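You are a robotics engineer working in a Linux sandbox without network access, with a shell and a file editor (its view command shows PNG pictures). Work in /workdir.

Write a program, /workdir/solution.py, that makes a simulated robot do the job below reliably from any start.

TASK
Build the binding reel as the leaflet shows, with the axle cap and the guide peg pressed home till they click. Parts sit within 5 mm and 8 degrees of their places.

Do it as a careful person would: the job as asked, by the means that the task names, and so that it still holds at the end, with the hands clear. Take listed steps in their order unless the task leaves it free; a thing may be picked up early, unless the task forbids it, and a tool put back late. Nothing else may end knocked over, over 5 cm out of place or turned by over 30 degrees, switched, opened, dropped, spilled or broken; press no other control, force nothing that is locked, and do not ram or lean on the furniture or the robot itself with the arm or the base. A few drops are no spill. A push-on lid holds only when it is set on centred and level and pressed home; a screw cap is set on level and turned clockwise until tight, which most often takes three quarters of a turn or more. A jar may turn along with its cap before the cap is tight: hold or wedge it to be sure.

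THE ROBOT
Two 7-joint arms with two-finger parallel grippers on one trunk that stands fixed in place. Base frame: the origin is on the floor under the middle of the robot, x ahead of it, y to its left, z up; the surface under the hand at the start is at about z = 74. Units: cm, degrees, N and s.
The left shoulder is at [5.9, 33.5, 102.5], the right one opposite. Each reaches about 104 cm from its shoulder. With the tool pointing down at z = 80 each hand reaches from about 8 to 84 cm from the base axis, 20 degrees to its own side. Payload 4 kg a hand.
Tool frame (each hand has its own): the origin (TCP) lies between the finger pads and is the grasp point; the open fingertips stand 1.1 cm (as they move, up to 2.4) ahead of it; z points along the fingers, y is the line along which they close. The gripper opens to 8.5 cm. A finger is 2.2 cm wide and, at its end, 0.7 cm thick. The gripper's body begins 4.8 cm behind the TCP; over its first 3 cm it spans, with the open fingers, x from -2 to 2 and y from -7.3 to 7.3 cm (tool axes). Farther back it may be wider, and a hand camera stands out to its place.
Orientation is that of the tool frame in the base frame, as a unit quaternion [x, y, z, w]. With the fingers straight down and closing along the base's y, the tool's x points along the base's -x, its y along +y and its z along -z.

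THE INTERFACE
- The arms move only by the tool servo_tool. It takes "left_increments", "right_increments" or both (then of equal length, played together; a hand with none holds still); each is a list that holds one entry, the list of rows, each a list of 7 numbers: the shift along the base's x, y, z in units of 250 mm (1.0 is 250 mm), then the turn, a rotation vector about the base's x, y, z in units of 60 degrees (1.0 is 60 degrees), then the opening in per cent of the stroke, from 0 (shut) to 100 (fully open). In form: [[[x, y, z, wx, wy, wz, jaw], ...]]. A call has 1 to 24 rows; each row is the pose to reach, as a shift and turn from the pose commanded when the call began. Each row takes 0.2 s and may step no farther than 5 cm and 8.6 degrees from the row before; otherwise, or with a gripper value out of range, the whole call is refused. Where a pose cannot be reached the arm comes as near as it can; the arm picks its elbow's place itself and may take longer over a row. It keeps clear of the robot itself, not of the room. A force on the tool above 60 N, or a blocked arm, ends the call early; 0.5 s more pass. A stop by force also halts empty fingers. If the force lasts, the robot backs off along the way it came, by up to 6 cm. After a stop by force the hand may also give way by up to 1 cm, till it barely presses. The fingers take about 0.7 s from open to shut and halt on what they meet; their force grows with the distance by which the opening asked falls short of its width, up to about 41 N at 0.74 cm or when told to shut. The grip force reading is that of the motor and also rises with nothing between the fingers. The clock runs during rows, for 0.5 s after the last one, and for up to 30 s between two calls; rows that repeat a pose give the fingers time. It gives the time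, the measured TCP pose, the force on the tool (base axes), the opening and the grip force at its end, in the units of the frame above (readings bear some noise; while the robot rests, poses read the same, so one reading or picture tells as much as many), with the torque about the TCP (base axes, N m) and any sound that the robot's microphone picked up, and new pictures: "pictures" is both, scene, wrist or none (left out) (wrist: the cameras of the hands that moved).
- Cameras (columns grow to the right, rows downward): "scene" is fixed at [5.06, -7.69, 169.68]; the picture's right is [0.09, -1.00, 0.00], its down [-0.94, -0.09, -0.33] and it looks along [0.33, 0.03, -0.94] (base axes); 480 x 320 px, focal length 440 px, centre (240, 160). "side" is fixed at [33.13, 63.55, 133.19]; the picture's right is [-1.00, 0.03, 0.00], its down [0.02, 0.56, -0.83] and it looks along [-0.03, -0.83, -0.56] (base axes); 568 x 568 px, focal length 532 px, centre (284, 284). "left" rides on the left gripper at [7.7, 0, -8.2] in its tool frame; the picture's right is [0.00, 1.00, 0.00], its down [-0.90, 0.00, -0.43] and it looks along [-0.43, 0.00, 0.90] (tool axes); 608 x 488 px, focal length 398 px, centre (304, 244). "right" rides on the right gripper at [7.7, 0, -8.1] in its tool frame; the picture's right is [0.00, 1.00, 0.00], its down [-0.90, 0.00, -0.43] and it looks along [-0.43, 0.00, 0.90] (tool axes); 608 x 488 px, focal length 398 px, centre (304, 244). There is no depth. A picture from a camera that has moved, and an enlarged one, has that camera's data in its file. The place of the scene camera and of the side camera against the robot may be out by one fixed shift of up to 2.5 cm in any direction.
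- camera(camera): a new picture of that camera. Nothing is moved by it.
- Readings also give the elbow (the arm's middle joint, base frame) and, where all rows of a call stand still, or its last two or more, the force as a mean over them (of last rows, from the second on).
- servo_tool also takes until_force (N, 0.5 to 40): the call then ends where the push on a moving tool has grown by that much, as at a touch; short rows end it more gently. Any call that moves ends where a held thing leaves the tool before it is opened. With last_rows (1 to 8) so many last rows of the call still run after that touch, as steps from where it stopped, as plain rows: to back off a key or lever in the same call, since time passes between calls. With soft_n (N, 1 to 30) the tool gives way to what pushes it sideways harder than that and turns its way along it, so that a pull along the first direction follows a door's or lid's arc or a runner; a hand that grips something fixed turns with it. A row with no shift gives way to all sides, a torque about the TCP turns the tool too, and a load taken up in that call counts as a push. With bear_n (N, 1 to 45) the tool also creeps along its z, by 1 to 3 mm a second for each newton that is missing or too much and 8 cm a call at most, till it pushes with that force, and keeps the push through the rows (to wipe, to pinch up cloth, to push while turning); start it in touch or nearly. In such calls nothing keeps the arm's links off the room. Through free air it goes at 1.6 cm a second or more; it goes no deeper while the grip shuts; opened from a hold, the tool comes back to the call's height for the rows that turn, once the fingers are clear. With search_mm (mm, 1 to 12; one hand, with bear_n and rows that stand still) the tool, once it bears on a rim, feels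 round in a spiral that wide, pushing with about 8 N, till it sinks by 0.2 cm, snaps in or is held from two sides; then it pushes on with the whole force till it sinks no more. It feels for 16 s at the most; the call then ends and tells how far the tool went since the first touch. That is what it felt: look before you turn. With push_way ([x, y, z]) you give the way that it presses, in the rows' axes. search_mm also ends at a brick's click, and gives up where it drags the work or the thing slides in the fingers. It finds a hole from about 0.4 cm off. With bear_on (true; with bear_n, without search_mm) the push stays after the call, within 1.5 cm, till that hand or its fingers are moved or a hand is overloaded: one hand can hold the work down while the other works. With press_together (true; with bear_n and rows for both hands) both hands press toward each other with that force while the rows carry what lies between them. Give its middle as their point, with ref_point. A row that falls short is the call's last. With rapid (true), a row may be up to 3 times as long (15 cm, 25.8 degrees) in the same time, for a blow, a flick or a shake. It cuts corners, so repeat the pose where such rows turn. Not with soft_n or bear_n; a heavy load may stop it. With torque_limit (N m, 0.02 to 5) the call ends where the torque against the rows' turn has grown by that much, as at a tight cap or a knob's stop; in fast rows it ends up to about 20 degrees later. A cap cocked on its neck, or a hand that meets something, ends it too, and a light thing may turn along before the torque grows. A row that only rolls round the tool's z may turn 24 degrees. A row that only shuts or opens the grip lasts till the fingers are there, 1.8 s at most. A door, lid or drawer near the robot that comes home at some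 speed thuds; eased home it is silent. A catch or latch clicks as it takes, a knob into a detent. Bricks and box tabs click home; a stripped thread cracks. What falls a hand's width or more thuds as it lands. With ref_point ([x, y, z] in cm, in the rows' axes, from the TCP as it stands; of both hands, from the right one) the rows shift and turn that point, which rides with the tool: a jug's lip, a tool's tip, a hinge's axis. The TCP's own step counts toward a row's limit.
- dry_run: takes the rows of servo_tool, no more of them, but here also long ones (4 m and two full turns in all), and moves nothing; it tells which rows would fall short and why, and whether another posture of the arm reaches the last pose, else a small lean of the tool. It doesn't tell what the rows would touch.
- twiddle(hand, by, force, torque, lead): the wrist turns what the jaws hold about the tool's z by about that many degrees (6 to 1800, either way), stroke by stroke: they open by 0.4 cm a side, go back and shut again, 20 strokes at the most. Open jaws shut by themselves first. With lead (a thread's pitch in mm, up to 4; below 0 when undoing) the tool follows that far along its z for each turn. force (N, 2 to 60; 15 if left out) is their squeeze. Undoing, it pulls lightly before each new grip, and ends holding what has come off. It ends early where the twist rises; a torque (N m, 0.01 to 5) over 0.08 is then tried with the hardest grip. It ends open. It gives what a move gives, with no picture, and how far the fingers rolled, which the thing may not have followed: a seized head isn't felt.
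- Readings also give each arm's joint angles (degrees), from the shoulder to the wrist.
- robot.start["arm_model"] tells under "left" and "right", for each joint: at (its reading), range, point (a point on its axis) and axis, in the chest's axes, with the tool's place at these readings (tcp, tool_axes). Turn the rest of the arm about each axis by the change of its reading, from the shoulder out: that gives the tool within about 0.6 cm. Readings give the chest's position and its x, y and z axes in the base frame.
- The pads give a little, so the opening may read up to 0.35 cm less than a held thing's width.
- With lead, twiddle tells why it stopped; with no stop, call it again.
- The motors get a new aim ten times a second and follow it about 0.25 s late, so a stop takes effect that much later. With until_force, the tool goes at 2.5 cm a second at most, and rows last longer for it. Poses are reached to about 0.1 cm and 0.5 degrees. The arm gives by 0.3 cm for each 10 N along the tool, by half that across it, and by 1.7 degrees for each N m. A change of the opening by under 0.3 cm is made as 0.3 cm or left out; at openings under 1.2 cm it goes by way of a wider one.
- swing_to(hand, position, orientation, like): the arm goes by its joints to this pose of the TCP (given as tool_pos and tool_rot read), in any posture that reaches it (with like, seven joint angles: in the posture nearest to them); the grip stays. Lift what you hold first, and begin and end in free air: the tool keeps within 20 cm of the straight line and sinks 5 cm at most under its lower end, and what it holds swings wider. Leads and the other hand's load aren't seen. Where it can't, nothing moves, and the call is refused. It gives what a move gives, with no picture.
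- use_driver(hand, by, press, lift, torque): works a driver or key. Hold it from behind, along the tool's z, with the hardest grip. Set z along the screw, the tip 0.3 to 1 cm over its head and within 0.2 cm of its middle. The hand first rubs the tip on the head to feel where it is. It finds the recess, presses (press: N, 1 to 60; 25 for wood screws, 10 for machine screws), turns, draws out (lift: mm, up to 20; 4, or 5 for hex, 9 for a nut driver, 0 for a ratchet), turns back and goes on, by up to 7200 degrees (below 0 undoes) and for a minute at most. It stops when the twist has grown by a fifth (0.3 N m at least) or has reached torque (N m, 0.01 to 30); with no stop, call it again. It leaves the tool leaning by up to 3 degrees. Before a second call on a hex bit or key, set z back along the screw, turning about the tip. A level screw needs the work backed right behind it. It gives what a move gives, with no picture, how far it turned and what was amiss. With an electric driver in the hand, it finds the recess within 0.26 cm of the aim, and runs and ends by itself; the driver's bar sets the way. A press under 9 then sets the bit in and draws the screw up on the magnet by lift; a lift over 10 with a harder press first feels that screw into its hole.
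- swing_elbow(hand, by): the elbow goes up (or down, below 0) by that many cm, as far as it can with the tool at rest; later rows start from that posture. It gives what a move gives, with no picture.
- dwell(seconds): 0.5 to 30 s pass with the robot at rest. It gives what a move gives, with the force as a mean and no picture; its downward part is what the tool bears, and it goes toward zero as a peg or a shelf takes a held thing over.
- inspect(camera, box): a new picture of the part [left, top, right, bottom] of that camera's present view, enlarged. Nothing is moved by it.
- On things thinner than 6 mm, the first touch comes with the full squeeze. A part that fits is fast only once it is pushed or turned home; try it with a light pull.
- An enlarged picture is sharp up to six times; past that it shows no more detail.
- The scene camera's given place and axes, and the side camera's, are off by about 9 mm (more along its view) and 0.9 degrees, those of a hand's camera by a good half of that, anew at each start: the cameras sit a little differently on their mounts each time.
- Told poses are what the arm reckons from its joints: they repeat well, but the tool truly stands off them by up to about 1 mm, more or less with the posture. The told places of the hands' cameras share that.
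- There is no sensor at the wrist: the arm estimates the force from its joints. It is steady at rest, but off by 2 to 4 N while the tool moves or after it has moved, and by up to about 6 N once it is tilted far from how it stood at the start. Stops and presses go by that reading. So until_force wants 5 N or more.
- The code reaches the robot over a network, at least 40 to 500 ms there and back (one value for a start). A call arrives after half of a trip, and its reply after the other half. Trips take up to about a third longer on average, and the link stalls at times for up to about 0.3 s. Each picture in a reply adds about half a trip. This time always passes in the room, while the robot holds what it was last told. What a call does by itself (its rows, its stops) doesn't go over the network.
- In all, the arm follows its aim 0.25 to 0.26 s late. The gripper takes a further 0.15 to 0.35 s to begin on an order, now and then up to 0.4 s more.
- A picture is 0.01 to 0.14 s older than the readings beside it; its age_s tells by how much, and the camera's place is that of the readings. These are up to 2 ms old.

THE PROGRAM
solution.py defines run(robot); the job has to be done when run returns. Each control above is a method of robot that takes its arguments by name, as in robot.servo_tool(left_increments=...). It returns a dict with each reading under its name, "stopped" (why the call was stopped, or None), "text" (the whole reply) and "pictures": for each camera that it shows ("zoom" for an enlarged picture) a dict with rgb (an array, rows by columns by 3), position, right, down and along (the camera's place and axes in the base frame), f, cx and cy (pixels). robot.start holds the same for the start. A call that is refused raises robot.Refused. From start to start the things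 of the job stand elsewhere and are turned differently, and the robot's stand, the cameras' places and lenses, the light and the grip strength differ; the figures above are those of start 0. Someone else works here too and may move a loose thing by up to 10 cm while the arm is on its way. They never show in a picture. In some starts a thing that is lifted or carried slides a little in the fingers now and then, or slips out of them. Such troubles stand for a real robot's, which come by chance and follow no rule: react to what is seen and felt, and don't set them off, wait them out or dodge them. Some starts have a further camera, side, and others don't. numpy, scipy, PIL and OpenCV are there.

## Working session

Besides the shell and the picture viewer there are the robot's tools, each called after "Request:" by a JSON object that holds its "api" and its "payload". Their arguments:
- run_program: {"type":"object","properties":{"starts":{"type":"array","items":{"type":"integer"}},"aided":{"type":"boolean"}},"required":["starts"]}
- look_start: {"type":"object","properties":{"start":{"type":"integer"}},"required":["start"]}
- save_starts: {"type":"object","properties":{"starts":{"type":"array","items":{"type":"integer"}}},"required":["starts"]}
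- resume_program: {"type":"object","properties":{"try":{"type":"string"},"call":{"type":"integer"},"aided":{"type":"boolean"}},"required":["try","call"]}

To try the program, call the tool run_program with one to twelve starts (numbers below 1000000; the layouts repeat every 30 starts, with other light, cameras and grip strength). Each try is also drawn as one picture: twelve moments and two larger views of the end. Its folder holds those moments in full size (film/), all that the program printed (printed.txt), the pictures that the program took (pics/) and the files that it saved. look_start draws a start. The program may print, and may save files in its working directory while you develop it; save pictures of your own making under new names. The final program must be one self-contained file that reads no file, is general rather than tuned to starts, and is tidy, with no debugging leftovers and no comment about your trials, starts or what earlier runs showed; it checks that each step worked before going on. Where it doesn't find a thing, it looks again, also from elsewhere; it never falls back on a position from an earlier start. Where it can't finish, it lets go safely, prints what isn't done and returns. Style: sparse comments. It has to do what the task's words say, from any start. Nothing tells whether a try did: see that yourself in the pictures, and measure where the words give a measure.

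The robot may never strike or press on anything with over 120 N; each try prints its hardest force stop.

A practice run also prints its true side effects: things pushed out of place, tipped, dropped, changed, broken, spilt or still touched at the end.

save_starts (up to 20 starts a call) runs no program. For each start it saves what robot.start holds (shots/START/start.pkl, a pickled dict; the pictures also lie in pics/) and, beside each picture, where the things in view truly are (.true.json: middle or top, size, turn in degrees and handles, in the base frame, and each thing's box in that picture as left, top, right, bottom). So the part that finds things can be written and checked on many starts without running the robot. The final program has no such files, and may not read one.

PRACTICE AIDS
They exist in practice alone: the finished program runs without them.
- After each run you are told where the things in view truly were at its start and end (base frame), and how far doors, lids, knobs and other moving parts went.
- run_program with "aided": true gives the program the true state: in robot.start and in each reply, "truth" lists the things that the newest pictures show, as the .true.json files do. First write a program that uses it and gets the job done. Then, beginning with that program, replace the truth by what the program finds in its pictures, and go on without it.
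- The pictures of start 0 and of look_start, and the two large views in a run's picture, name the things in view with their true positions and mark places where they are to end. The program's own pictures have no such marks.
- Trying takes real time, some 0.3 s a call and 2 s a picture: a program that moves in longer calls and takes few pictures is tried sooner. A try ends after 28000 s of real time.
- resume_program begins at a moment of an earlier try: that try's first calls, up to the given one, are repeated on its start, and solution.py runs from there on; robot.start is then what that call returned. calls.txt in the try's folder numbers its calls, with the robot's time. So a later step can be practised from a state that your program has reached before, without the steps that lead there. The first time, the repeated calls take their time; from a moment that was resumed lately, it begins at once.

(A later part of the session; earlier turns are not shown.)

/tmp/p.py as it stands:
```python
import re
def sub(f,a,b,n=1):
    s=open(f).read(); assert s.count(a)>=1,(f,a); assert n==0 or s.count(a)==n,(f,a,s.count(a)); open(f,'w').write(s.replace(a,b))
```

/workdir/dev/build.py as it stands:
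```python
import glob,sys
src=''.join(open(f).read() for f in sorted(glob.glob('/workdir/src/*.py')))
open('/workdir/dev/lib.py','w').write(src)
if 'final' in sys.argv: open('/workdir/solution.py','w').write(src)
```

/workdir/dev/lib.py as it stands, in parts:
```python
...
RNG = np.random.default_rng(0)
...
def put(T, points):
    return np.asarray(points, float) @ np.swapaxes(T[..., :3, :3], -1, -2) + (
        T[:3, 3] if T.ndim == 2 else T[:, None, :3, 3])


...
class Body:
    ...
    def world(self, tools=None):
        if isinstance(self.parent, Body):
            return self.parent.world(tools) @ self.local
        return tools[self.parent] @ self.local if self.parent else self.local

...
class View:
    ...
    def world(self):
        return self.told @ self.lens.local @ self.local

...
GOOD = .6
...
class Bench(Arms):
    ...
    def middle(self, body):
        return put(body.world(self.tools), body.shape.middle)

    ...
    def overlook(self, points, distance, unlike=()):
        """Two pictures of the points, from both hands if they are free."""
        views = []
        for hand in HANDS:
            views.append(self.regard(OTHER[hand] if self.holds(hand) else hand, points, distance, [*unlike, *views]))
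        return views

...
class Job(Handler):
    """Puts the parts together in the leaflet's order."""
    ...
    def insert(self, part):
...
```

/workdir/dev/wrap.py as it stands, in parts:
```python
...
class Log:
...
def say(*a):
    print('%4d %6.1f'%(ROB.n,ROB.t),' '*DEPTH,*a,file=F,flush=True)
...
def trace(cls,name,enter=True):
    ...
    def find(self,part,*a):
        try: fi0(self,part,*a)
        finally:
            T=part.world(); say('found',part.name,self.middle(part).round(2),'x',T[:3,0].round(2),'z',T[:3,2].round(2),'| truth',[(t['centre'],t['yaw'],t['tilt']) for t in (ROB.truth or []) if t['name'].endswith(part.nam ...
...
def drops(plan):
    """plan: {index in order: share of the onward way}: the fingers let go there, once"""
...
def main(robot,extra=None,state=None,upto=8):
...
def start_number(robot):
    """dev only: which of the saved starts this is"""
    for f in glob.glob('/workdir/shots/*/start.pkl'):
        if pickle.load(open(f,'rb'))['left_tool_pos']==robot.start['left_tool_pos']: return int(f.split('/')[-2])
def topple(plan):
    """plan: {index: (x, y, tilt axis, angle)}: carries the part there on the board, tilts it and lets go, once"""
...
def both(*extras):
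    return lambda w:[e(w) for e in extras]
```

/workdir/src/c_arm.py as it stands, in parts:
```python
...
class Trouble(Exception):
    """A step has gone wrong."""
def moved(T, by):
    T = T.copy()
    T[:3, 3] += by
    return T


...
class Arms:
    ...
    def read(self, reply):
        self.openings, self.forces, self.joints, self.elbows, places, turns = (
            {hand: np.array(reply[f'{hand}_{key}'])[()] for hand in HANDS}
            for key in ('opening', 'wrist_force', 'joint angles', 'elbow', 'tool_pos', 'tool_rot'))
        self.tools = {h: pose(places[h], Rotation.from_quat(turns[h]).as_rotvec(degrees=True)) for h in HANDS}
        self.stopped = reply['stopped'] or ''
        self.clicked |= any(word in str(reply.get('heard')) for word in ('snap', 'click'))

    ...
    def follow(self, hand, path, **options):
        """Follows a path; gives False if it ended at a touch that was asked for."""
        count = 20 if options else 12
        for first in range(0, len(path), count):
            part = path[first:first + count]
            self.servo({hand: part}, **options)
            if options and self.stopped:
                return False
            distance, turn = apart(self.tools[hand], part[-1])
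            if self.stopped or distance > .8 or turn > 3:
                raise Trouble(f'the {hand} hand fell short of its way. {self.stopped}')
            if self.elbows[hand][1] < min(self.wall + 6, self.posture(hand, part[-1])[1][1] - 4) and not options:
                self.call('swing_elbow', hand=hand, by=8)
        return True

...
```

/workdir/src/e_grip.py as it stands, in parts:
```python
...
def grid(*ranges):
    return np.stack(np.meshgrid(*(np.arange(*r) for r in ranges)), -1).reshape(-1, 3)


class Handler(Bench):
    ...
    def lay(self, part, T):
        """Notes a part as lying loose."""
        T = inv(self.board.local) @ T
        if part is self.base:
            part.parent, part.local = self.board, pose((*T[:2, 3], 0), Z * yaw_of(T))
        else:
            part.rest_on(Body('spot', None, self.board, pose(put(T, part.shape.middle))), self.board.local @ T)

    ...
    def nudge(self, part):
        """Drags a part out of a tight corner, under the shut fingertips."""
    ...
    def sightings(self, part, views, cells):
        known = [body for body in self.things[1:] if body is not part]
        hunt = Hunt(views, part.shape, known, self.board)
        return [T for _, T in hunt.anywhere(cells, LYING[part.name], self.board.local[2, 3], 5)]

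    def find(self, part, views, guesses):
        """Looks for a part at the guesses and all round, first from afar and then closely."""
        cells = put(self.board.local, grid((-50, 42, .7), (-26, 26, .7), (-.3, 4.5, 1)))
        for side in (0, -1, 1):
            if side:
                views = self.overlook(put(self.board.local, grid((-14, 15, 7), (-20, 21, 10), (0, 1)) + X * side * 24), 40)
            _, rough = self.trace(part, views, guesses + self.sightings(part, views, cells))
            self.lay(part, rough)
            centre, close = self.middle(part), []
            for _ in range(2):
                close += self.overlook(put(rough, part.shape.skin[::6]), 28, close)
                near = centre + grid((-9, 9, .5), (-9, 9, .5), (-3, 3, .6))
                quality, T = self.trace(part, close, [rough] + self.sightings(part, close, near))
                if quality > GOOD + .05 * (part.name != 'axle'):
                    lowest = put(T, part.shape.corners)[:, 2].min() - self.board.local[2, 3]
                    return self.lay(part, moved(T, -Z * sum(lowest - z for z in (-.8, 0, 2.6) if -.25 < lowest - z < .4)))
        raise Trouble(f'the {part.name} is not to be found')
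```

Request:
{"api": "run_program", "payload": {"starts": [0], "aided": true}}

```text
start 0: the program ran to its end; ended at 6 s after 5 calls; force stops 0; side effects: none; picture: runs/038_start0/film.png
truly, at the start (base frame, cm): reel base middle [41.6, -2.7, 76.1], turned -179.0 degrees; reel upright middle [44.8, -25.1, 80.8], turned -93.0 degrees; reel upright middle [44.6, -30.7, 80.8], turned -93.0 degrees; crank axle middle [28.8, -25.7, 79.0], turned -90.0 degrees; reel disc middle [46.7, 17.1, 79.6], turned 7.0 degrees; reel disc middle [46.5, 13.1, 79.6], turned 7.0 degrees; coral binding roll middle [30.7, 18.8, 78.3], turned 65.0 degrees; axle cap middle [30.4, 10.8, 76.8], turned 166.0 degrees; guide peg middle [27.9, -1.1, 79.0], turned -93.0 degrees; disc holder middle [46.6, 15.1, 76.1], turned -93.0 degrees; roll rest middle [30.6, 14.8, 75.3], turned -93.0 degrees; upright holder middle [44.7, -27.9, 75.6], turned -93.0 degrees; binding reel leaflet middle [68.1, 4.9, 87.3], turned -87.0 degrees; axle rest middle [28.8, -24.2, 78.0], turned -93.0 degrees; blue project board middle [37.2, -5.5, 74.4], turned -93.0 degrees; peg holder middle [27.9, -1.1, 75.8], turned -93.0 degrees
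truly, at the end (base frame, cm): reel base middle [41.6, -2.7, 76.1], turned -179.0 degrees; reel upright middle [44.8, -25.1, 80.8], turned -93.0 degrees; reel upright middle [44.6, -30.7, 80.8], turned -93.0 degrees; crank axle middle [28.8, -25.7, 79.0], turned -90.0 degrees; reel disc middle [46.7, 17.1, 79.6], turned 7.0 degrees; reel disc middle [46.5, 13.1, 79.6], turned 7.0 degrees; coral binding roll middle [30.7, 18.8, 78.3], turned 65.0 degrees; axle cap middle [30.4, 10.8, 76.8], turned 166.0 degrees; guide peg middle [27.9, -1.1, 79.0], turned -93.0 degrees; binding reel leaflet middle [68.1, 4.9, 87.3], turned -87.0 degrees; blue project board middle [37.2, -5.5, 74.4], turned -93.0 degrees; upright holder middle [44.7, -27.9, 75.6], turned -93.0 degrees; disc holder middle [46.6, 15.1, 76.1], turned -93.0 degrees; peg holder middle [27.9, -1.1, 75.8], turned -93.0 degrees; axle rest middle [28.8, -24.2, 78.0], turned -93.0 degrees; roll rest middle [30.6, 14.8, 75.3], turned -93.0 degrees
0.9239778766639852
```

```bash
cd /workdir; python3 - <<'E'
import cv2,numpy as np
a=cv2.imread('runs/038_start0/zoom.png'); print(a.shape)
g=cv2.GaussianBlur(a,(0,0),1).astype(int)
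m=((g.sum(2)<260)).astype(np.uint8); m=cv2.morphologyEx(m,cv2.MORPH_OPEN,np.ones((9,9)))
c=max(cv2.findContours(m,cv2.RETR_EXTERNAL,cv2.CHAIN_APPROX_NONE)[0],key=cv2.contourArea)[:,0]
q=np.float32([c[np.argmax(c@d)] for d in ((-1,-1),(1,-1),(1,1),(-1,1))]); print(q)
H=cv2.getPerspectiveTransform(q,np.float32([[150,0],[1150,0],[1150,750],[150,750]]))
w=cv2.warpPerspective(a,H,(1200,750),flags=cv2.INTER_CUBIC)
cv2.imwrite('/tmp/m.png',w[100:650])
from scipy.signal import find_peaks
for y in (375,335,280):
    p=w[y-8:y+8].astype(float).sum(2).mean(0); p=cv2.GaussianBlur(p[None],(0,0),1.2)[0]
    k,_=find_peaks(-p,prominence=14); print(y,((650-k)/50).round(2))
E
```

```text
(488, 608, 3)
[[ 84.  54.]
 [579.  59.]
 [588. 424.]
 [ 82. 420.]]
375 [12.32 12.12  8.96  8.14  7.1   6.92  5.88  2.62  1.38  0.82 -2.58 -3.08
 -5.16 -9.98]
335 [ 10.98   9.98   8.96   8.14   7.4    6.88   2.64   1.32   0.82   0.38
  -2.38  -2.58  -3.22  -5.16  -9.98 -10.74]
280 [  9.98   8.14   6.88   6.54   2.64   2.12   1.38   0.82  -1.44  -2.58
  -3.1   -9.98 -10.18]
```

View /tmp/m.png

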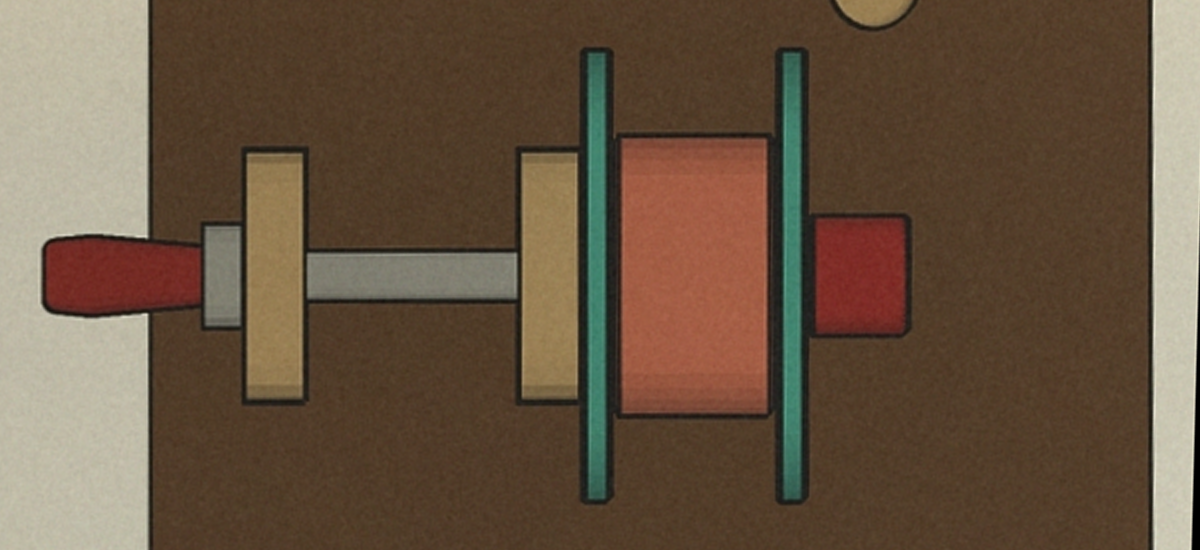

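```bash
cd /workdir; grep -n -B12 -A6 'fell short' runs/036_start2/trace.txt | grep -v "fit#" | sed 's/  */ /g' | cut -c1-330 | head -30; echo; grep -E "found|!!|INJECT|trace |plan " runs/036_start7/trace.txt | sed 's/  */ /g' | cut -c1-200 | head -60
```

```text
193- 152 208.0 measure upright -> (2.24 0.03 0.23) cpu0.2
194- 152 208.0 advance upright 0
195- 153 211.0 stop: stopped in row 8 (right hand): the force on the tool changed by as much as was asked; the commanded pose now l
196- 153 211.0 servo {'until_force': 7} r [ 7.54 -0.04 11.71] F[-0. 0. 1.]
197- 154 229.2 search: t: 229.2 | left_tool_pos: [47.19, 20.68, 98.93] | left_tool_rot: [0.591, 0.704, -0.252, 0.303] | left_wrist_force: [3.1, 0.6, 1.2] | left_mean force: [3.06, 0.62, 1.19] | left_ft_torque: [0.15, 0.33, -0.36] | lef
198- 154 229.2 servo {'bear_n': 10, 'search_mm': 3} r [ 7.61 -0.34 9.84] F[4. 4. 9.]
199- 155 230.1 servo {'until_force': 7} r [ 7.54 -0.36 9.84] F[4. 6. 9.]
201- 157 230.1 measure upright -> (0.03 0.06 1.19) cpu0.2
202- 157 230.1 advance -> 0.03 cpu0.3
203- 157 230.1 release
204: 159 233.9 !! Trouble the right hand fell short of its way. 
205- 159 233.9 follow failed: from [ 17.4 42.2 -22.6 87.3 20. 54.2 43.4] to P[ 8.4 4.5 16.8] lean1 cam179 [32. 35. 0. 82. 1. 62. 58.] at P[ 8.2 3.9 16.3] lean1 cam179 [ 16.6 37.3 -24.7 83.2 17.1 63.3 45.3] other P[-19. 1.3 24.1] lean46 cam-171
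206- 160 233.9 dry {'stopped': None, 'every row is in reach': '', 'truth': [{'name': 'reel base', 'centre': [51.1, 0.6, 76.1], 'size': [20.0, 15.0, 2.6], 'yaw': -90.0, 'tilt': 0, 'foot_top_z': [74.8, 77.4]}, {'name': 'reel upright', 'centre': [51.1, -1.4, 81.0], 'size': [1.2, 5.0, 11.2], 'yaw': -90.0, 'tilt': 0, 'foot_top_z': [7
207- 160 233.9 free_hands
208- 160 233.9 park left
209- 163 239.2 park -> True cpu0.0
210- 163 239.2 park right

 36 64.5 plan upright P[19.2 8.5 0.4] lean180 cam-0 . (0 1.12 4.05) -> plan(right c0.0 w5.0) cpu0.2
 51 90.2 INJECT drop upright P[12. 7. 3.9] lean180 cam-0
 53 92.9 !! Trouble the upright slipped from the fingers
 68 110.9 trace upright . . -> (0.91 P[12.1 6.9 -0.1] lean180 cam1) cpu1.1
 75 123.3 trace upright . . -> (0.97 P[12. 6.8 -0.1] lean180 cam-179) cpu1.0
 75 123.3 found upright [ 64.04 -17.05 80.41] x [-0.07 1. -0.01] z [0. 0.01 1. ] | truth [([64.2, -17.1, 80.4], -86.0, 0), ([66.4, -29.8, 80.8], -87.0, 0)]
 75 123.3 plan upright P[12. 6.8 0. ] lean180 cam-179 . (0 1.12 4.05) -> plan(right c0.0 w5.0) cpu0.1
 115 171.5 plan upright P[24.9 8.5 0.4] lean180 cam0 . (0 1.12 4.05) -> plan(right c0.0 w5.0) cpu0.1
 156 210.2 plan axle P[12.2 -7.6 6.1] lean180 cam-0 . (0 6.47 14.75) -> plan(right c0.0 w2.1) cpu0.6
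 173 243.7 INJECT drop axle P[11.5 1.4 12.1] lean178 cam0
 175 246.6 !! Trouble the axle slipped from the fingers
 192 269.6 trace axle . . -> (0.48 P[ 18.2 -19.1 0.7] lean99 cam160) cpu1.3
 201 285.4 trace axle . . -> (0.27 P[ 2.2 -16. 5.9] lean96 cam-2) cpu1.0
 211 303.6 trace axle . . -> (0.19 P[ 17.3 -19.2 -1.6] lean72 cam180) cpu1.8
 219 316.8 trace axle . . -> (0.31 P[-21.3 23.7 -0. ] lean87 cam89) cpu1.2
 225 325.7 trace axle . . -> (0.28 P[-12.9 37.7 -0.9] lean109 cam-149) cpu1.0
 236 346.2 trace axle . . -> (0.28 P[-20. 38.5 -0.5] lean87 cam-92) cpu1.9
 243 362.6 trace axle . . -> (0.54 P[-14.5 24.2 0.6] lean23 cam7) cpu1.2
 250 372.3 trace axle . . -> (0.41 P[-15. 24.1 0.5] lean21 cam10) cpu1.1
 259 389.5 trace axle . . -> (0.40 P[ 4. 24.4 -0.5] lean19 cam178) cpu2.1
 259 389.5 !! Trouble the axle is not to be found
 259 389.5 found axle [82.11 2.04 75.66] x [ 0.18 -0.97 -0.17] z [-0.37 0.09 -0.92] | truth [([60.3, -25.8, 75.9], 21.0, 100)]
 271 410.4 trace axle . . -> (0.75 P[11.9 2.4 0.5] lean116 cam13) cpu1.1
 280 430.6 trace axle . . -> (0.81 P[11.8 2.3 0.4] lean118 cam13) cpu0.9
 280 430.6 found axle [ 60.15 -25.73 75.9 ] x [ 0.27 -0.95 0.18] z [0.82 0.33 0.47] | truth [([60.3, -25.8, 75.9], 21.0, 100)]
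 280 430.6 plan axle P[11.8 2.3 0.4] lean118 cam13 . (0 6.47 14.75) -> plan(right c3.0 w1.0) cpu0.6
 351 509.9 plan disc P[-19. 8.5 4.9] lean180 cam0 . (0 3.15 8.10) -> plan(left c0.0 w0.6) cpu0.1
 369 543.5 INJECT drop disc P[-9.4 6. 9.4] lean169 cam0
 371 545.9 !! Trouble the disc slipped from the fingers
 386 564.9 trace disc . . -> (0.99 P[-9.4 5.9 4.7] lean158 cam0) cpu1.2
 395 583.2 trace disc . . -> (0.91 P[-9.6 5.9 4.8] lean130 cam0) cpu1.1
 395 583.2 found disc [61.89 4.38 79.25] x [ 0.06 -1. 0. ] z [0.76 0.05 0.65] | truth [([63.9, 17.9, 79.7], -7.0, 90), ([62.0, 4.2, 79.3], -177.0, 90)]
 395 583.2 plan disc P[-9.6 5.9 4.5] lean130 cam0 . (0 3.15 8.10) -> plan(left c0.0 w0.6) cpu0.1
 441 640.4 plan roll P[-24. -7.5 3.5] lean180 cam0 . (0 2.83 7.45) -> plan(left c0.0 w5.5) cpu0.7
 482 692.0 plan disc P[-23. 8.5 4.9] lean180 cam0 . (0 1.22 4.24) -> plan(left c0.0 w0.6) cpu0.1
 520 735.6 plan cap P[-16. -7.4 2. ] lean180 cam0 . (0 0.78 3.35) -> plan(left c0.5 w2.4) cpu0.8
 538 768.6 INJECT drop cap P[-6.9 5. 9.7] lean180 cam-0
 540 771.1 !! Trouble the cap slipped from the fingers
 557 797.9 trace cap . . -> (0.58 P[-7.5 5.1 8.7] lean6 cam-0) cpu0.5
 564 809.3 trace cap . . -> (0.62 P[-6.9 4.8 3.9] lean99 cam54) cpu0.8
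 574 827.5 trace cap . . -> (0.96 P[-7. 4.8 4. ] lean51 cam-1) cpu1.4
 574 827.5 found cap [61. 1.78 78.58] x [ 0.05 -1. -0. ] z [-0.78 -0.03 -0.62] | truth [([61.2, 1.6, 78.6], -178.0, 90)]
 574 827.5 plan cap P[-7. 4.8 3.8] lean51 cam-1 . (0 0.78 3.35) -> plan(left c0.0 w2.4) cpu0.7
 661 933.8 plan peg P[-4. -9.5 0.6] lean90 cam-0 . (0 0.82 3.45) -> plan(left c0.0 w1.8) cpu0.9
 674 950.6 INJECT drop peg P[-3.7 -2.5 4.5] lean89 cam24
 676 953.2 !! Trouble the peg slipped from the fingers
 691 971.4 trace peg . . -> (0.53 P[ 22.4 -15.4 1. ] lean171 cam174) cpu1.0
 698 984.0 trace peg . . -> (0.31 P[ 18.6 -17. 1.9] lean9 cam176) cpu0.9
 708 1001.9 trace peg . . -> (0.33 P[ 18.3 -16.3 -0.5] lean22 cam179) cpu1.6
 716 1016.3 trace peg . . -> (0.39 P[-31.6 -0.5 -0.1] lean177 cam84) cpu0.7
 722 1024.2 trace peg . . -> (0.34 P[-31.4 -0.6 -0.2] lean7 cam88) cpu0.8
 732 1042.5 trace peg . . -> (0.31 P[-31.9 -9.1 -0.4] lean2 cam-91) cpu1.6
 743 1064.7 trace peg . . -> (0.37 P[31.2 14.2 0.4] lean168 cam94) cpu0.8
 749 1072.2 trace peg . . -> (0.38 P[31.8 2.4 0.2] lean18 cam-93) cpu0.8
 758 1088.8 trace peg . . -> (0.30 P[31.7 3.3 -0.1] lean14 cam-91) cpu1.6
 758 1088.8 !! Trouble the peg is not to be found
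 758 1088.8 found peg [ 68.89 -36.3 75.25] x [ 0.99 0.12 -0.02] z [ 0.04 -0.21 0.98] | truth [([51.0, -0.1, 77.7], 97.0, 91)]
 770 1106.5 trace peg . . -> (0.84 P[-5.8 -1.8 3.2] lean17 cam93) cpu0.9
 778 1119.8 trace peg . . -> (0.90 P[-5.9 -1.8 3.2] lean162 cam93) cpu0.6
 778 1119.8 found peg [50.88 -0.09 77.9 ] x [0.99 0.12 0.01] z [ 0.02 -0.3 0.95] | truth [([51.0, -0.1, 77.7], 97.0, 91)]
```

```bash
cd /workdir; awk '/INJECT drop disc/{f=1} /mount cap/{f=0} f' runs/036_start5/trace.txt | grep -E "found|!!|INJECT|plan |jaw|servo|settle|travel|set_down|nudge" | sed 's/  */ /g' | cut -c1-190 | head -44
```

```text
 361 531.2 INJECT drop disc P[-11.9 -1. 5.2] lean160 cam-0
 363 536.6 !! Trouble the disc slipped from the fingers
 385 570.4 found disc [51.58 9.54 76.78] x [0.01 0.38 0.92] z [-0.17 0.91 -0.38] | truth [([51.5, 9.5, 76.8], -95.0, 23), ([57.0, -3.9, 84.5], 178.0, 90)]
 385 570.4 plan disc P[-11.3 -0.9 2. ] lean68 cam180 . (0 1.22 4.24) -> plan(left c3.0 w8.3) cpu0.2
 392 587.1 travel left P[-13.2 -0.5 10.9] lean9 cam10 j [24 43 -6 80 9 65 49] elbow y 24 12s cpu1.1
 395 591.9 servo {'until_force': 9} l [-15.3 -6.32 2.39] F[-1. 1. -2.]
 397 594.0 settle 2 ['[ 5 -4 -3]/0.2']
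 401 600.4 !! Trouble the disc was not gripped
 421 630.0 found disc [51.83 9.37 76.89] x [-0.01 -0.41 -0.91] z [ 0.17 0.9 -0.41] | truth [([51.8, 9.1, 76.9], -97.0, 24), ([57.0, -3.9, 84.5], 178.0, 90)]
 421 630.0 plan disc P[-11.1 -0.6 2.1] lean66 cam0 . (0 1.22 4.24) -> plan(left c3.0 w8.3) cpu0.2
 426 643.8 travel left P[-13.3 -0.4 11. ] lean7 cam6 j [24 42 -5 82 8 62 54] elbow y 24 10s cpu0.1
 429 648.6 servo {'until_force': 9} l [-15.01 -5.77 2.22] F[-1. 1. -1.]
 430 649.6 settle 1 ['[0 4 5]/0.2']
 434 656.2 !! Trouble the disc was not gripped
 455 691.5 found disc [52.06 9.44 76.81] x [0.01 0.39 0.92] z [-0.14 -0.91 0.39] | truth [([52.0, 9.4, 76.8], -92.0, 23), ([57.0, -3.9, 84.5], 178.0, 90)]
 455 691.5 plan disc P[-11.2 -0.4 2. ] lean113 cam180 . (0 1.22 4.24) -> plan(left c3.0 w8.3) cpu0.1
 459 702.5 travel left P[-13.3 0.3 10.9] lean13 cam20 j [25 47 0 72 0 73 46] elbow y 22 7s cpu0.1
 462 708.1 servo {'until_force': 9} l [-15.03 -6.35 2.42] F[-1. 1. -1.]
 463 709.1 settle 1 ['[7 0 5]/0.5']
 465 712.5 jaw left 7.00 -> 8.25
 473 725.1 travel left P[-7.1 4.4 7.9] lean61 cam24 j [-19 69 -39 82 -31 52 105] elbow y 48 6s cpu0.4
 482 735.6 settle 7 ['[-4 -1 2]/0.2']
 493 745.8 settle 9 ['[4 0 3]/0.2']
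 498 753.8 travel right P[13.2 4.9 11.7] lean10 cam180 j [ 0 41 -24 86 8 51 66] elbow y -32 8s cpu0.1
 499 755.0 settle 1 ['[ 2 -3 -2]/0.3']
 500 756.2 servo {'until_force': 8} r [10.36 0.01 11.68] F[ 0. 1. -1.]
 501 758.6 servo {'until_force': 8} l [-5.43 -0.6 7.47] F[-3. 2. 0.]
 502 760.4 servo {'until_force': 8} l [-4.22 -0.59 7.45] F[-3. 1. -1.]
```

```bash
cd /workdir; python3 - <<'E'
exec(open('/tmp/p.py').read())
f='src/e_grip.py'
s=open(f).read()
i=s.index('    def find(self, part, views, guesses):')
s=s[:i]+'''    def find(self, part, views, guesses):
        """Looks for a part all over, round the place where it was lost, and off to both sides."""
        lost = part.world()
        x, y, _ = put(inv(self.board.local), self.middle(part))
        for x, y, dx, dy in ((-4, 0, 46, 26), (x, y, 12, 12), (-28, 0, 22, 26), (24, 0, 18, 26)):
            cells = put(self.board.local, grid((x - dx, x + dx, .7), (y - dy, y + dy, .7), (-.3, 4.5, 1)))
            views = views or self.overlook(RNG.choice(cells, 50), 20 + dy * .8)
            self.lay(part, self.trace(part, views, guesses + self.sightings(part, views, cells))[1])
            if self.pinpoint(part):
                return
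            views = None
        self.lay(part, lost)
        raise Trouble(f'the {part.name} is not to be found')

    def pinpoint(self, part):
        """Looks closely at a loose part; tells whether it is really there."""
        rough, views = part.world(), []
        near = self.middle(part) + grid((-9, 9, .5), (-9, 9, .5), (-3, 3, .6))
        for _ in range(2):
            views += self.overlook(put(rough, part.shape.skin[::6]), 28, views)
            quality, T = self.trace(part, views, [rough] + self.sightings(part, views, near))
            if quality > GOOD + .05 * (part.name != 'axle'):
                lowest = put(T, part.shape.corners)[:, 2].min() - self.board.local[2, 3]
                hover = [lowest - floor for floor in (-.8, 0, 2.6) if -.25 < lowest - floor < .4]
                self.lay(part, moved(T, -Z * sum(hover)))
                return True
        return False
'''
open(f,'w').write(s)
sub('src/c_arm.py','distance > .8 or turn > 3','distance > 1 or turn > 3')
E
cat >> dev/wrap.py <<'E'
def nudged(ks):
    """the first loose fetch of these parts is replaced by a nudge"""
    def extra(w):
        fe=Job.fetch
        def fetch(self,part):
            k=self.order.index(part)
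            if k in ks and part.parent not in self.things:
                ks.remove(k); say('INJECT nudge',self.middle(part).round(1)); self.nudge(part); raise Trouble('nudged')
            fe(self,part)
        Job.fetch=fetch
    return extra
E
cat > solution.py <<'E'
import sys; sys.path.insert(0,'/workdir/dev')
import wrap
from wrap import *
P={8:both(topple({1:(14.5,0,X,90,0),6:(-10.4,2,X,0,0),7:(3,-3.8,X,0,0)}),nudged([1,6,7])),
   9:both(topple({2:(8,-6,X,0,0),3:(-14,-1,Y,25,0),4:(-12,1,X,0,0)}),nudged([2,3,4])),
   10:drops({1:.7,2:.6,5:.5,7:.9}),
   11:drops({0:.9,2:.9,3:.4,4:.8,6:.5}),
   13:drops({1:.3,2:.3,4:.4,5:1,6:.8,7:.5}),
   14:drops({0:.2,2:1,3:.6,4:1,7:.7})}
def run(robot): wrap.main(robot,P[start_number(robot)])
E
python3 dev/build.py
```

```text
(no output)
```

Request:
{"api": "run_program", "payload": {"starts": [8,9,10,11,13,14], "aided": true}}

```text
start 8: the program ran to its end; ended at 650 s after 517 calls; force stops 0; side effects: none; picture: runs/039_start8/film.png
truly, at the start (base frame, cm): reel base middle [46.8, -3.2, 76.1], turned -93.0 degrees; reel upright middle [49.2, -21.6, 80.8], turned -93.0 degrees; reel upright middle [48.9, -27.1, 80.8], turned -93.0 degrees; crank axle middle [33.2, -21.9, 79.0], turned -92.0 degrees; reel disc middle [51.7, 20.6, 79.6], turned -1.0 degrees; reel disc middle [51.5, 16.6, 79.6], turned -1.0 degrees; coral binding roll middle [35.8, 22.5, 78.3], turned 60.0 degrees; axle cap middle [35.3, 14.5, 76.8], turned 165.0 degrees; guide peg middle [32.6, 2.7, 79.0], turned -93.0 degrees; disc holder middle [51.6, 18.6, 76.1], turned -93.0 degrees; upright holder middle [49.1, -24.3, 75.6], turned -93.0 degrees; roll rest middle [35.5, 18.5, 75.3], turned -93.0 degrees;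 axle rest middle [33.3, -20.4, 78.0], turned -93.0 degrees; binding reel leaflet middle [72.7, -10.3, 87.3], turned -92.0 degrees; peg holder middle [32.6, 2.7, 75.8], turned -93.0 degrees; blue project board middle [41.9, -1.9, 74.4], turned -93.0 degrees
truly, at the end (base frame, cm): reel base middle [46.8, -3.2, 76.1], turned -93.0 degrees; reel upright middle [46.7, -5.2, 81.0], turned -93.0 degrees; reel upright middle [46.4, -10.7, 81.0], turned -93.0 degrees; crank axle middle [46.6, -6.9, 82.7], turned 160.0 degrees; reel disc middle [46.9, -0.5, 84.5], turned -2.0 degrees; reel disc middle [46.7, -4.3, 84.5], turned -2.0 degrees; coral binding roll middle [46.8, -2.4, 84.5], turned 176.0 degrees; axle cap middle [47.0, 1.0, 84.5], turned -3.0 degrees; guide peg middle [41.3, 1.6, 79.6], turned -78.0 degrees; upright holder middle [49.1, -24.3, 75.6], turned -93.0 degrees; disc holder middle [51.6, 18.6, 76.1], turned -93.0 degrees; roll rest middle [35.5, 18.5, 75.3], turned -93.0 degrees; axle rest middle [33.3, -20.4, 78.0], turned -93.0 degrees; binding reel leaflet middle [72.7, -10.3, 87.3], turned -92.0 degrees; peg holder middle [32.6, 2.7, 75.8], turned -93.0 degrees; blue project board middle [41.9, -1.9, 74.4], turned -93.0 degrees
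Trying again: the right hand has no free way
Trying again: the cap slipped from the fingers
Trying again: nudged
Trying again: the left hand has no free way
The reel is built.
calls 517 t 650 real 1203 cpu 82 done 8

start 9: the program ran to its end; ended at 769 s after 614 calls; force stops 0; side effects: none; picture: runs/039_start9/film.png
truly, at the start (base frame, cm): reel base middle [58.1, 7.5, 76.1], turned -89.0 degrees; reel upright middle [61.9, -10.7, 80.8], turned -89.0 degrees; reel upright middle [62.0, -16.3, 80.8], turned -89.0 degrees; crank axle middle [45.9, -12.3, 79.0], turned -88.0 degrees; reel disc middle [61.2, 31.5, 79.6], turned 4.0 degrees; reel disc middle [61.2, 27.5, 79.6], turned 3.0 degrees; coral binding roll middle [45.1, 32.2, 78.3], turned 65.0 degrees; axle cap middle [45.3, 24.2, 76.8], turned 170.0 degrees; guide peg middle [43.5, 12.2, 79.0], turned -89.0 degrees; axle rest middle [45.9, -10.8, 78.0], turned -89.0 degrees; roll rest middle [45.2, 28.2, 75.3], turned -89.0 degrees; disc holder middle [61.2, 29.5, 76.1], turned -89.0 degrees; upright holder middle [61.9, -13.5, 75.6], turned -89.0 degrees; blue project board middle [53.1, 8.4, 74.4], turned -89.0 degrees; peg holder middle [43.5, 12.2, 75.8], turned -89.0 degrees
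truly, at the end (base frame, cm): reel base middle [58.1, 7.4, 76.1], turned -89.0 degrees; reel upright middle [58.1, 5.5, 81.0], turned -89.0 degrees; reel upright middle [58.2, 0.0, 81.0], turned -89.0 degrees; crank axle middle [58.1, 3.6, 82.7], turned 56.0 degrees; reel disc middle [58.0, 10.2, 84.5], turned -179.0 degrees; reel disc middle [58.1, 6.4, 84.5], turned 2.0 degrees; coral binding roll middle [58.0, 8.3, 84.5], turned 1.0 degrees; axle cap middle [58.0, 11.6, 84.5], turned 173.0 degrees; guide peg middle [52.2, 11.8, 79.6], turned -89.0 degrees; axle rest middle [45.9, -10.7, 78.0], turned -89.0 degrees; roll rest middle [45.2, 28.2, 75.3], turned -89.0 degrees; upright holder middle [61.9, -13.5, 75.6], turned -89.0 degrees; disc holder middle [60.2, 24.2, 76.1], turned -110.0 degrees; peg holder middle [43.5, 12.2, 75.8], turned -89.0 degrees; blue project board middle [53.1, 8.4, 74.4], turned -89.0 degrees
Trying again: the right hand has no free way
Trying again: the disc slipped from the fingers
Trying again: nudged
Trying again: the disc was not gripped
Trying again: the left hand has no free way
Trying again: the left hand has no free way
Trying again: the disc is not where it was
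The reel is built.
calls 614 t 769 real 1601 cpu 113 done 8

start 10: the program ran to its end; ended at 763 s after 630 calls; force stops 0; side effects: none; picture: runs/039_start10/film.png
truly, at the start (base frame, cm): reel base middle [46.5, 12.1, 76.1], turned -90.0 degrees; reel upright middle [50.1, -6.0, 80.8], turned -90.0 degrees; reel upright middle [50.1, -11.6, 80.8], turned -90.0 degrees; crank axle middle [34.1, -7.4, 79.0], turned -89.0 degrees; reel disc middle [49.9, 36.2, 79.6], turned 3.0 degrees; reel disc middle [49.9, 32.2, 79.6], turned 2.0 degrees; coral binding roll middle [33.9, 37.1, 78.3], turned 64.0 degrees; axle cap middle [33.9, 29.1, 76.8], turned 169.0 degrees; guide peg middle [32.0, 17.1, 79.0], turned -90.0 degrees; disc holder middle [49.9, 34.2, 76.1], turned -90.0 degrees; axle rest middle [34.1, -5.9, 78.0], turned -90.0 degrees; roll rest middle [33.9, 33.1, 75.3], turned -90.0 degrees; upright holder middle [50.1, -8.8, 75.6], turned -90.0 degrees; blue project board middle [41.5, 13.1, 74.4], turned -90.0 degrees; peg holder middle [32.0, 17.1, 75.8], turned -90.0 degrees; binding reel leaflet middle [70.3, 2.4, 87.3], turned -85.0 degrees
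truly, at the end (base frame, cm): reel base middle [46.5, 12.0, 76.1], turned -90.0 degrees; reel upright middle [46.6, 10.1, 81.0], turned -90.0 degrees; reel upright middle [46.6, 4.6, 81.0], turned -90.0 degrees; crank axle middle [46.6, 8.3, 82.7], turned 15.0 degrees; reel disc middle [46.6, 14.8, 84.5], turned -180.0 degrees; reel disc middle [46.6, 11.0, 84.5], turned -180.0 degrees; coral binding roll middle [46.6, 12.9, 84.5], turned -180.0 degrees; axle cap middle [46.6, 16.3, 84.5], turned 2.0 degrees; guide peg middle [40.7, 16.5, 79.6], turned -56.0 degrees; disc holder middle [49.9, 34.2, 76.1], turned -90.0 degrees; upright holder middle [50.4, -8.8, 75.6], turned -88.0 degrees; axle rest middle [34.0, -5.9, 78.0], turned -90.0 degrees; roll rest middle [33.9, 33.1, 75.3], turned -90.0 degrees; binding reel leaflet middle [70.3, 2.4, 87.3], turned -85.0 degrees; peg holder middle [32.0, 17.1, 75.8], turned -90.0 degrees; blue project board middle [41.5, 13.1, 74.4], turned -90.0 degrees
Trying again: the upright slipped from the fingers
Trying again: the axle slipped from the fingers
Trying again: the disc slipped from the fingers
Trying again: the disc slipped from the fingers
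Trying again: the peg slipped from the fingers
The reel is built.
calls 630 t 763 real 1521 cpu 100 done 8

start 11: the program ran to its end; ended at 1317 s after 752 calls; force stops 0; side effects: none; picture: runs/039_start11/film.png
truly, at the start (base frame, cm): reel base middle [45.8, 1.9, 76.1], turned -90.0 degrees; reel upright middle [49.3, -16.3, 80.8], turned -90.0 degrees; reel upright middle [49.3, -21.9, 80.8], turned -90.0 degrees; crank axle middle [33.3, -17.6, 79.0], turned -89.0 degrees; reel disc middle [49.4, 25.9, 79.6], turned 3.0 degrees; reel disc middle [49.4, 21.9, 79.6], turned 2.0 degrees; coral binding roll middle [33.4, 26.9, 78.3], turned 64.0 degrees; axle cap middle [33.4, 18.9, 76.8], turned 169.0 degrees; guide peg middle [31.3, 6.9, 79.0], turned -90.0 degrees; disc holder middle [49.4, 23.9, 76.1], turned -90.0 degrees; upright holder middle [49.3, -19.1, 75.6], turned -90.0 degrees; axle rest middle [33.3, -16.1, 78.0], turned -90.0 degrees; roll rest middle [33.4, 22.9, 75.3], turned -90.0 degrees; blue project board middle [40.8, 2.9, 74.4], turned -90.0 degrees; peg holder middle [31.3, 6.9, 75.8], turned -90.0 degrees; binding reel leaflet middle [70.8, 6.0, 87.3], turned -96.0 degrees
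truly, at the end (base frame, cm): reel base middle [45.8, 2.5, 76.1], turned -90.0 degrees; reel upright middle [45.8, 0.5, 81.0], turned -90.0 degrees; reel upright middle [45.8, -5.0, 81.0], turned -90.0 degrees; crank axle middle [45.9, -1.6, 82.7], turned -90.0 degrees; reel disc middle [49.4, 25.9, 79.7], turned 5.0 degrees; reel disc middle [48.3, 14.5, 76.8], turned -71.0 degrees; coral binding roll middle [33.4, 26.9, 78.3], turned 59.0 degrees; axle cap middle [33.4, 18.9, 76.8], turned 169.0 degrees; guide peg middle [31.3, 6.9, 79.0], turned -90.0 degrees; disc holder middle [49.4, 23.9, 76.1], turned -90.0 degrees; upright holder middle [49.4, -19.1, 75.6], turned -90.0 degrees; axle rest middle [33.3, -16.1, 78.0], turned -91.0 degrees; roll rest middle [33.4, 22.9, 75.3], turned -90.0 degrees; binding reel leaflet middle [70.8, 6.0, 87.3], turned -96.0 degrees; peg holder middle [31.3, 6.9, 75.8], turned -90.0 degrees; blue project board middle [40.8, 2.8, 74.4], turned -90.0 degrees
Trying again: the upright has slid in the fingers
Trying again: the axle slipped from the fingers
Trying again: the disc slipped from the fingers
Trying again: the disc was not gripped
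Trying again: the left hand has no free way
Trying again: the left hand has no free way
Trying again: the disc was not gripped
Trying again: the disc was not gripped
Trying again: the disc was not gripped
Trying again: the disc was not gripped
Trying again: the disc was not gripped
Trying again: the disc was not gripped
Trying again: the disc was not gripped
Stopped: the disc was not gripped. Not fitted: disc, roll, disc, cap, peg
calls 752 t 1317 real 1942 cpu 130 done 3

start 13: the program ran to its end; ended at 1513 s after 1017 calls; force stops 0; side effects: none; picture: runs/039_start13/film.png
truly, at the start (base frame, cm): reel base middle [48.1, -6.3, 76.1], turned -90.0 degrees; reel upright middle [51.6, -24.5, 80.8], turned -90.0 degrees; reel upright middle [51.6, -30.1, 80.8], turned -90.0 degrees; crank axle middle [35.6, -25.8, 79.0], turned -89.0 degrees; reel disc middle [51.5, 17.7, 79.6], turned 3.0 degrees; reel disc middle [51.5, 13.7, 79.6], turned 2.0 degrees; coral binding roll middle [35.5, 18.7, 78.3], turned 64.0 degrees; axle cap middle [35.5, 10.7, 76.8], turned 169.0 degrees; guide peg middle [33.5, -1.3, 79.0], turned -90.0 degrees; upright holder middle [51.6, -27.3, 75.6], turned -90.0 degrees; axle rest middle [35.6, -24.3, 78.0], turned -90.0 degrees; disc holder middle [51.5, 15.7, 76.1], turned -90.0 degrees; blue project board middle [43.1, -5.3, 74.4], turned -90.0 degrees; roll rest middle [35.5, 14.7, 75.3], turned -90.0 degrees; binding reel leaflet middle [74.5, -3.4, 87.3], turned -101.0 degrees; peg holder middle [33.5, -1.3, 75.8], turned -90.0 degrees
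truly, at the end (base frame, cm): reel base middle [48.0, -2.5, 76.1], turned -89.0 degrees; reel upright middle [48.0, -4.5, 81.0], turned -89.0 degrees; reel upright middle [48.1, -9.9, 81.0], turned -89.0 degrees; crank axle middle [48.0, -6.1, 82.7], turned 7.0 degrees; reel disc middle [48.0, 0.2, 84.5], turned 180.0 degrees; reel disc middle [48.0, -3.6, 84.5], turned -11.0 degrees; coral binding roll middle [48.0, -1.7, 84.5], turned 17.0 degrees; axle cap middle [48.0, 1.9, 84.5], turned -179.0 degrees; guide peg middle [37.8, -1.7, 75.6], turned -150.0 degrees; peg holder middle [33.5, -1.3, 75.8], turned -89.0 degrees; blue project board middle [43.0, -5.3, 74.4], turned -90.0 degrees; roll rest middle [35.5, 14.7, 75.3], turned -90.0 degrees; disc holder middle [51.5, 15.7, 76.1], turned -90.0 degrees; axle rest middle [35.5, -24.3, 78.0], turned -90.0 degrees; upright holder middle [51.6, -27.2, 75.6], turned -90.0 degrees; binding reel leaflet middle [74.5, -3.4, 87.3], turned -101.0 degrees
Trying again: the upright slipped from the fingers
Trying again: something is in the way at the upright
Trying again: something is in the way at the upright
Trying again: something is in the way at the upright
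Trying again: the axle slipped from the fingers
Trying again: the axle is not where it was
Trying again: the axle is not seen where it should be
Trying again: the roll slipped from the fingers
Trying again: the disc slipped from the fingers
Trying again: the cap slipped from the fingers
Trying again: the cap is not seen where it should be
Trying again: the peg slipped from the fingers
Trying again: the peg lay awkwardly
Trying again: the right hand fell short of its way. 
Trying again: the left hand fell short of its way. 
Trying again: the left hand fell short of its way. 
Trying again: the left hand fell short of its way. 
Trying again: the left hand fell short of its way. 
Trying again: the left hand fell short of its way. 
Trying again: the left hand fell short of its way. 
Trying again: the left hand fell short of its way. 
Trying again: the left hand fell short of its way. 
Stopped: the left hand fell short of its way. . Not fitted: peg
The hands are not clear: the left hand fell short of its way. 
The hands are not clear: the left hand fell short of its way. 
The hands are not clear: the left hand fell short of its way. 
calls 1017 t 1513 real 2529 cpu 185 done 7

start 14: the program ran to its end; ended at 572 s after 425 calls; force stops 0; side effects: none; picture: runs/039_start14/film.png
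truly, at the start (base frame, cm): reel base middle [53.3, 0.9, 76.1], turned -89.0 degrees; reel upright middle [57.0, -17.2, 80.8], turned -89.0 degrees; reel upright middle [57.0, -22.8, 80.8], turned -89.0 degrees; crank axle middle [41.0, -18.7, 79.0], turned -88.0 degrees; reel disc middle [56.5, 25.0, 79.6], turned 3.0 degrees; reel disc middle [56.6, 21.0, 79.6], turned 3.0 degrees; coral binding roll middle [40.5, 25.8, 78.3], turned 64.0 degrees; axle cap middle [40.6, 17.8, 76.8], turned 169.0 degrees; guide peg middle [38.7, 5.8, 79.0], turned -89.0 degrees; disc holder middle [56.5, 23.0, 76.1], turned -89.0 degrees; roll rest middle [40.6, 21.8, 75.3], turned -89.0 degrees; axle rest middle [41.0, -17.2, 78.0], turned -89.0 degrees; peg holder middle [38.7, 5.8, 75.8], turned -89.0 degrees; upright holder middle [57.0, -20.0, 75.6], turned -89.0 degrees; blue project board middle [48.3, 1.9, 74.4], turned -89.0 degrees; binding reel leaflet middle [78.9, -10.2, 87.3], turned -88.0 degrees
truly, at the end (base frame, cm): reel base middle [53.3, 0.9, 76.1], turned -89.0 degrees; reel upright middle [53.3, -1.0, 81.0], turned -89.0 degrees; reel upright middle [53.4, -6.6, 81.0], turned -89.0 degrees; crank axle middle [51.1, -15.6, 76.7], turned -15.0 degrees; reel disc middle [56.5, 25.0, 79.6], turned 3.0 degrees; reel disc middle [56.6, 21.0, 79.6], turned 3.0 degrees; coral binding roll middle [40.5, 25.8, 78.3], turned 64.0 degrees; axle cap middle [40.6, 17.8, 76.8], turned 169.0 degrees; guide peg middle [38.7, 5.8, 79.0], turned -89.0 degrees; disc holder middle [56.5, 23.0, 76.1], turned -89.0 degrees; upright holder middle [57.1, -20.1, 75.6], turned -90.0 degrees; axle rest middle [40.9, -17.2, 78.0], turned -89.0 degrees; roll rest middle [40.6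, 21.8, 75.3], turned -89.0 degrees; binding reel leaflet middle [78.9, -10.2, 87.3], turned -88.0 degrees; peg holder middle [38.7, 5.8, 75.8], turned -89.0 degrees; blue project board middle [48.3, 1.9, 74.4], turned -89.0 degrees
Trying again: the upright slipped from the fingers
Trying again: the axle slipped from the fingers
Trying again: the right hand finds no view
Trying again: the right hand finds no view
Trying again: the right hand finds no view
Trying again: the right hand finds no view
Trying again: the right hand finds no view
Trying again: the right hand finds no view
Trying again: the right hand finds no view
Trying again: the right hand finds no view
Trying again: the right hand finds no view
Trying again: the right hand finds no view
Stopped: the right hand finds no view. Not fitted: axle, disc, roll, disc, cap, peg
calls 425 t 572 real 852 cpu 86 done 2
```

```bash
cd /workdir; awk '/INJECT drop axle/{f=1} f' runs/039_start14/trace.txt | grep -v "fit#" | sed 's/  */ /g' | cut -c1-190 | head -36; echo ======; awk '/lay awkwardly/{f=1} f' runs/039_start13/trace.txt | grep -v "fit#" | sed 's/  */ /g' | cut -c1-330 | head -32
```

```text
 167 223.6 INJECT drop axle P[11.1 5.1 9.9] lean180 cam-1
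 169 225.9 !! Trouble the axle slipped from the fingers
 169 225.9 free_hands
 170 227.5 release
 172 230.0 park left
 176 236.9 park -> True cpu0.1
 176 236.9 park right
 179 241.4 park -> True cpu0.0
 179 241.4 review axle
 188 252.9 refit base . 0.40 -> True cpu0.3
 188 252.9 refit upright holder . 0.40 -> True cpu0.2
 188 252.9 refit axle rest . 0.40 -> True cpu0.2
 188 252.9 refit disc holder . 0.40 -> True cpu0.3
 188 252.9 refit roll rest . 0.40 -> True cpu0.3
 188 252.9 refit peg holder . 0.40 -> True cpu0.2
 188 252.9 find axle . .
 188 252.9 trace axle . . -> (0.80 P[9.9 6.2 3.4] lean88 cam-16) cpu0.9
 194 261.2 trace axle . . -> (0.89 P[9.9 6.1 3.3] lean88 cam-16) cpu0.9
 194 261.2 found axle [ 50.44 -15.59 76.77] x [-0.25 -0.95 -0.17] z [ 0.97 -0.25 -0.04] | truth [([50.6, -15.5, 76.8], -15.0, 80)]
 194 261.2 mount axle
 194 261.2 fetch axle
 194 261.2 plan axle P[9.9 6.1 3.3] lean88 cam-16 . (0 6.47 14.75) -> plan(left c3.5 w1.0) cpu1.0
 194 261.2 take axle plan(left c3.5 w1.0)
 198 268.8 travel left P[21.3 -1. 11.6] lean22 cam-16 j [ 56 54 -13 60 35 64 29] elbow y 4 4s cpu0.0
 199 268.8 refit spot . -> True cpu0.1
 201 273.1 servo {'until_force': 9} l [19.72 -2.64 3.33] F[ 1. 0. -0.]
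 203 274.9 settle 2 ['[ 2 6 -2]/0.4']
 204 276.2 jaw left -0.30 -> 0.95
 204 276.2 insert axle
 204 276.2 watch axle
 204 276.2 !! Trouble the right hand finds no view
 204 276.2 free_hands
 205 278.0 put_back
 206 278.8 servo {'until_force': 7} l [19.73 -2.62 3.32] F[ 1. -0. -0.]
 206 278.8 release
 208 281.4 park left
======
 964 1434.9 !! Trouble the peg lay awkwardly
 964 1434.9 free_hands
 964 1434.9 park left
 966 1436.0 park -> True cpu0.0
 966 1436.0 park right
 969 1441.9 park -> True cpu0.1
 969 1441.9 review peg
 975 1447.0 refit base . 0.40 -> True cpu0.8
 975 1447.0 refit upright holder . 0.40 -> True cpu0.2
 975 1447.0 refit axle rest . 0.40 -> True cpu0.2
 975 1447.0 refit disc holder . 0.40 -> True cpu0.2
 975 1447.0 refit roll rest . 0.40 -> True cpu0.2
 975 1447.0 refit peg holder . 0.40 -> True cpu0.1
 975 1447.0 find peg . .
 975 1447.0 trace peg . . -> (0.88 P[-6.5 -7.5 0.6] lean153 cam-151) cpu1.1
 983 1461.2 trace peg . . -> (0.88 P[-6.5 -7.4 0.9] lean20 cam-151) cpu0.9
 983 1461.2 found peg [37.4 -2.08 75.67] x [-0.49 0.87 -0.03] z [ 0.31 0.14 -0.94] | truth [([37.4, -2.0, 75.6], -151.0, 89)]
 983 1461.2 mount peg
 983 1461.2 fetch peg
 983 1461.2 plan peg P[-6.5 -7.4 0.8] lean20 cam-151 . (0 0.82 3.45) -> None cpu0.6
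 983 1461.2 plan peg P[ 9.6 -12. 0.9] lean180 cam0 . (0 0.82 3.45) -> plan(left c1.0 w1.8) cpu0.6
 983 1461.2 plan peg P[ 8.5 -9.5 0.9] lean180 cam45 . (0 0.82 3.45) -> plan(right c1.0 w1.8) cpu0.5
 983 1461.2 plan peg P[ 4. -8.4 0.9] lean180 cam90 . (0 0.82 3.45) -> plan(left c1.0 w1.8) cpu0.4
 983 1461.2 plan peg P[ 3.5 -9.5 0.9] lean180 cam135 . (0 0.82 3.45) -> plan(left c1.0 w1.8) cpu0.5
 983 1461.2 plan peg P[ 2.4 -12. 0.9] lean180 cam180 . (0 0.82 3.45) -> plan(left c1.0 w1.8) cpu0.6
 983 1461.2 plan peg P[ 3.5 -14.5 0.9] lean180 cam-135 . (0 0.82 3.45) -> plan(right c0.5 w1.8) cpu0.8
 983 1461.2 plan peg P[ 4. -15.6 0.9] lean180 cam-90 . (0 0.82 3.45) -> plan(left c1.0 w1.8) cpu0.6
 983 1461.2 plan peg P[ 8.5 -14.5 0.9] lean180 cam-45 . (0 0.82 3.45) -> plan(left c1.0 w1.8) cpu0.7
 983 1461.2 plan peg P[-6.5 -7.4 0.8] lean20 cam-151 . () -> None cpu0.6
 983 1461.2 plan peg P[-6.5 -7.4 0.8] lean20 cam-151 . () -> None cpu0.6
 983 1461.2 nudge peg
 983 1461.2 plan peg P[-10.5 -7.4 0.8] lean20 cam-151 . () -> plan(left c3.5 w1.3) cpu0.5
```

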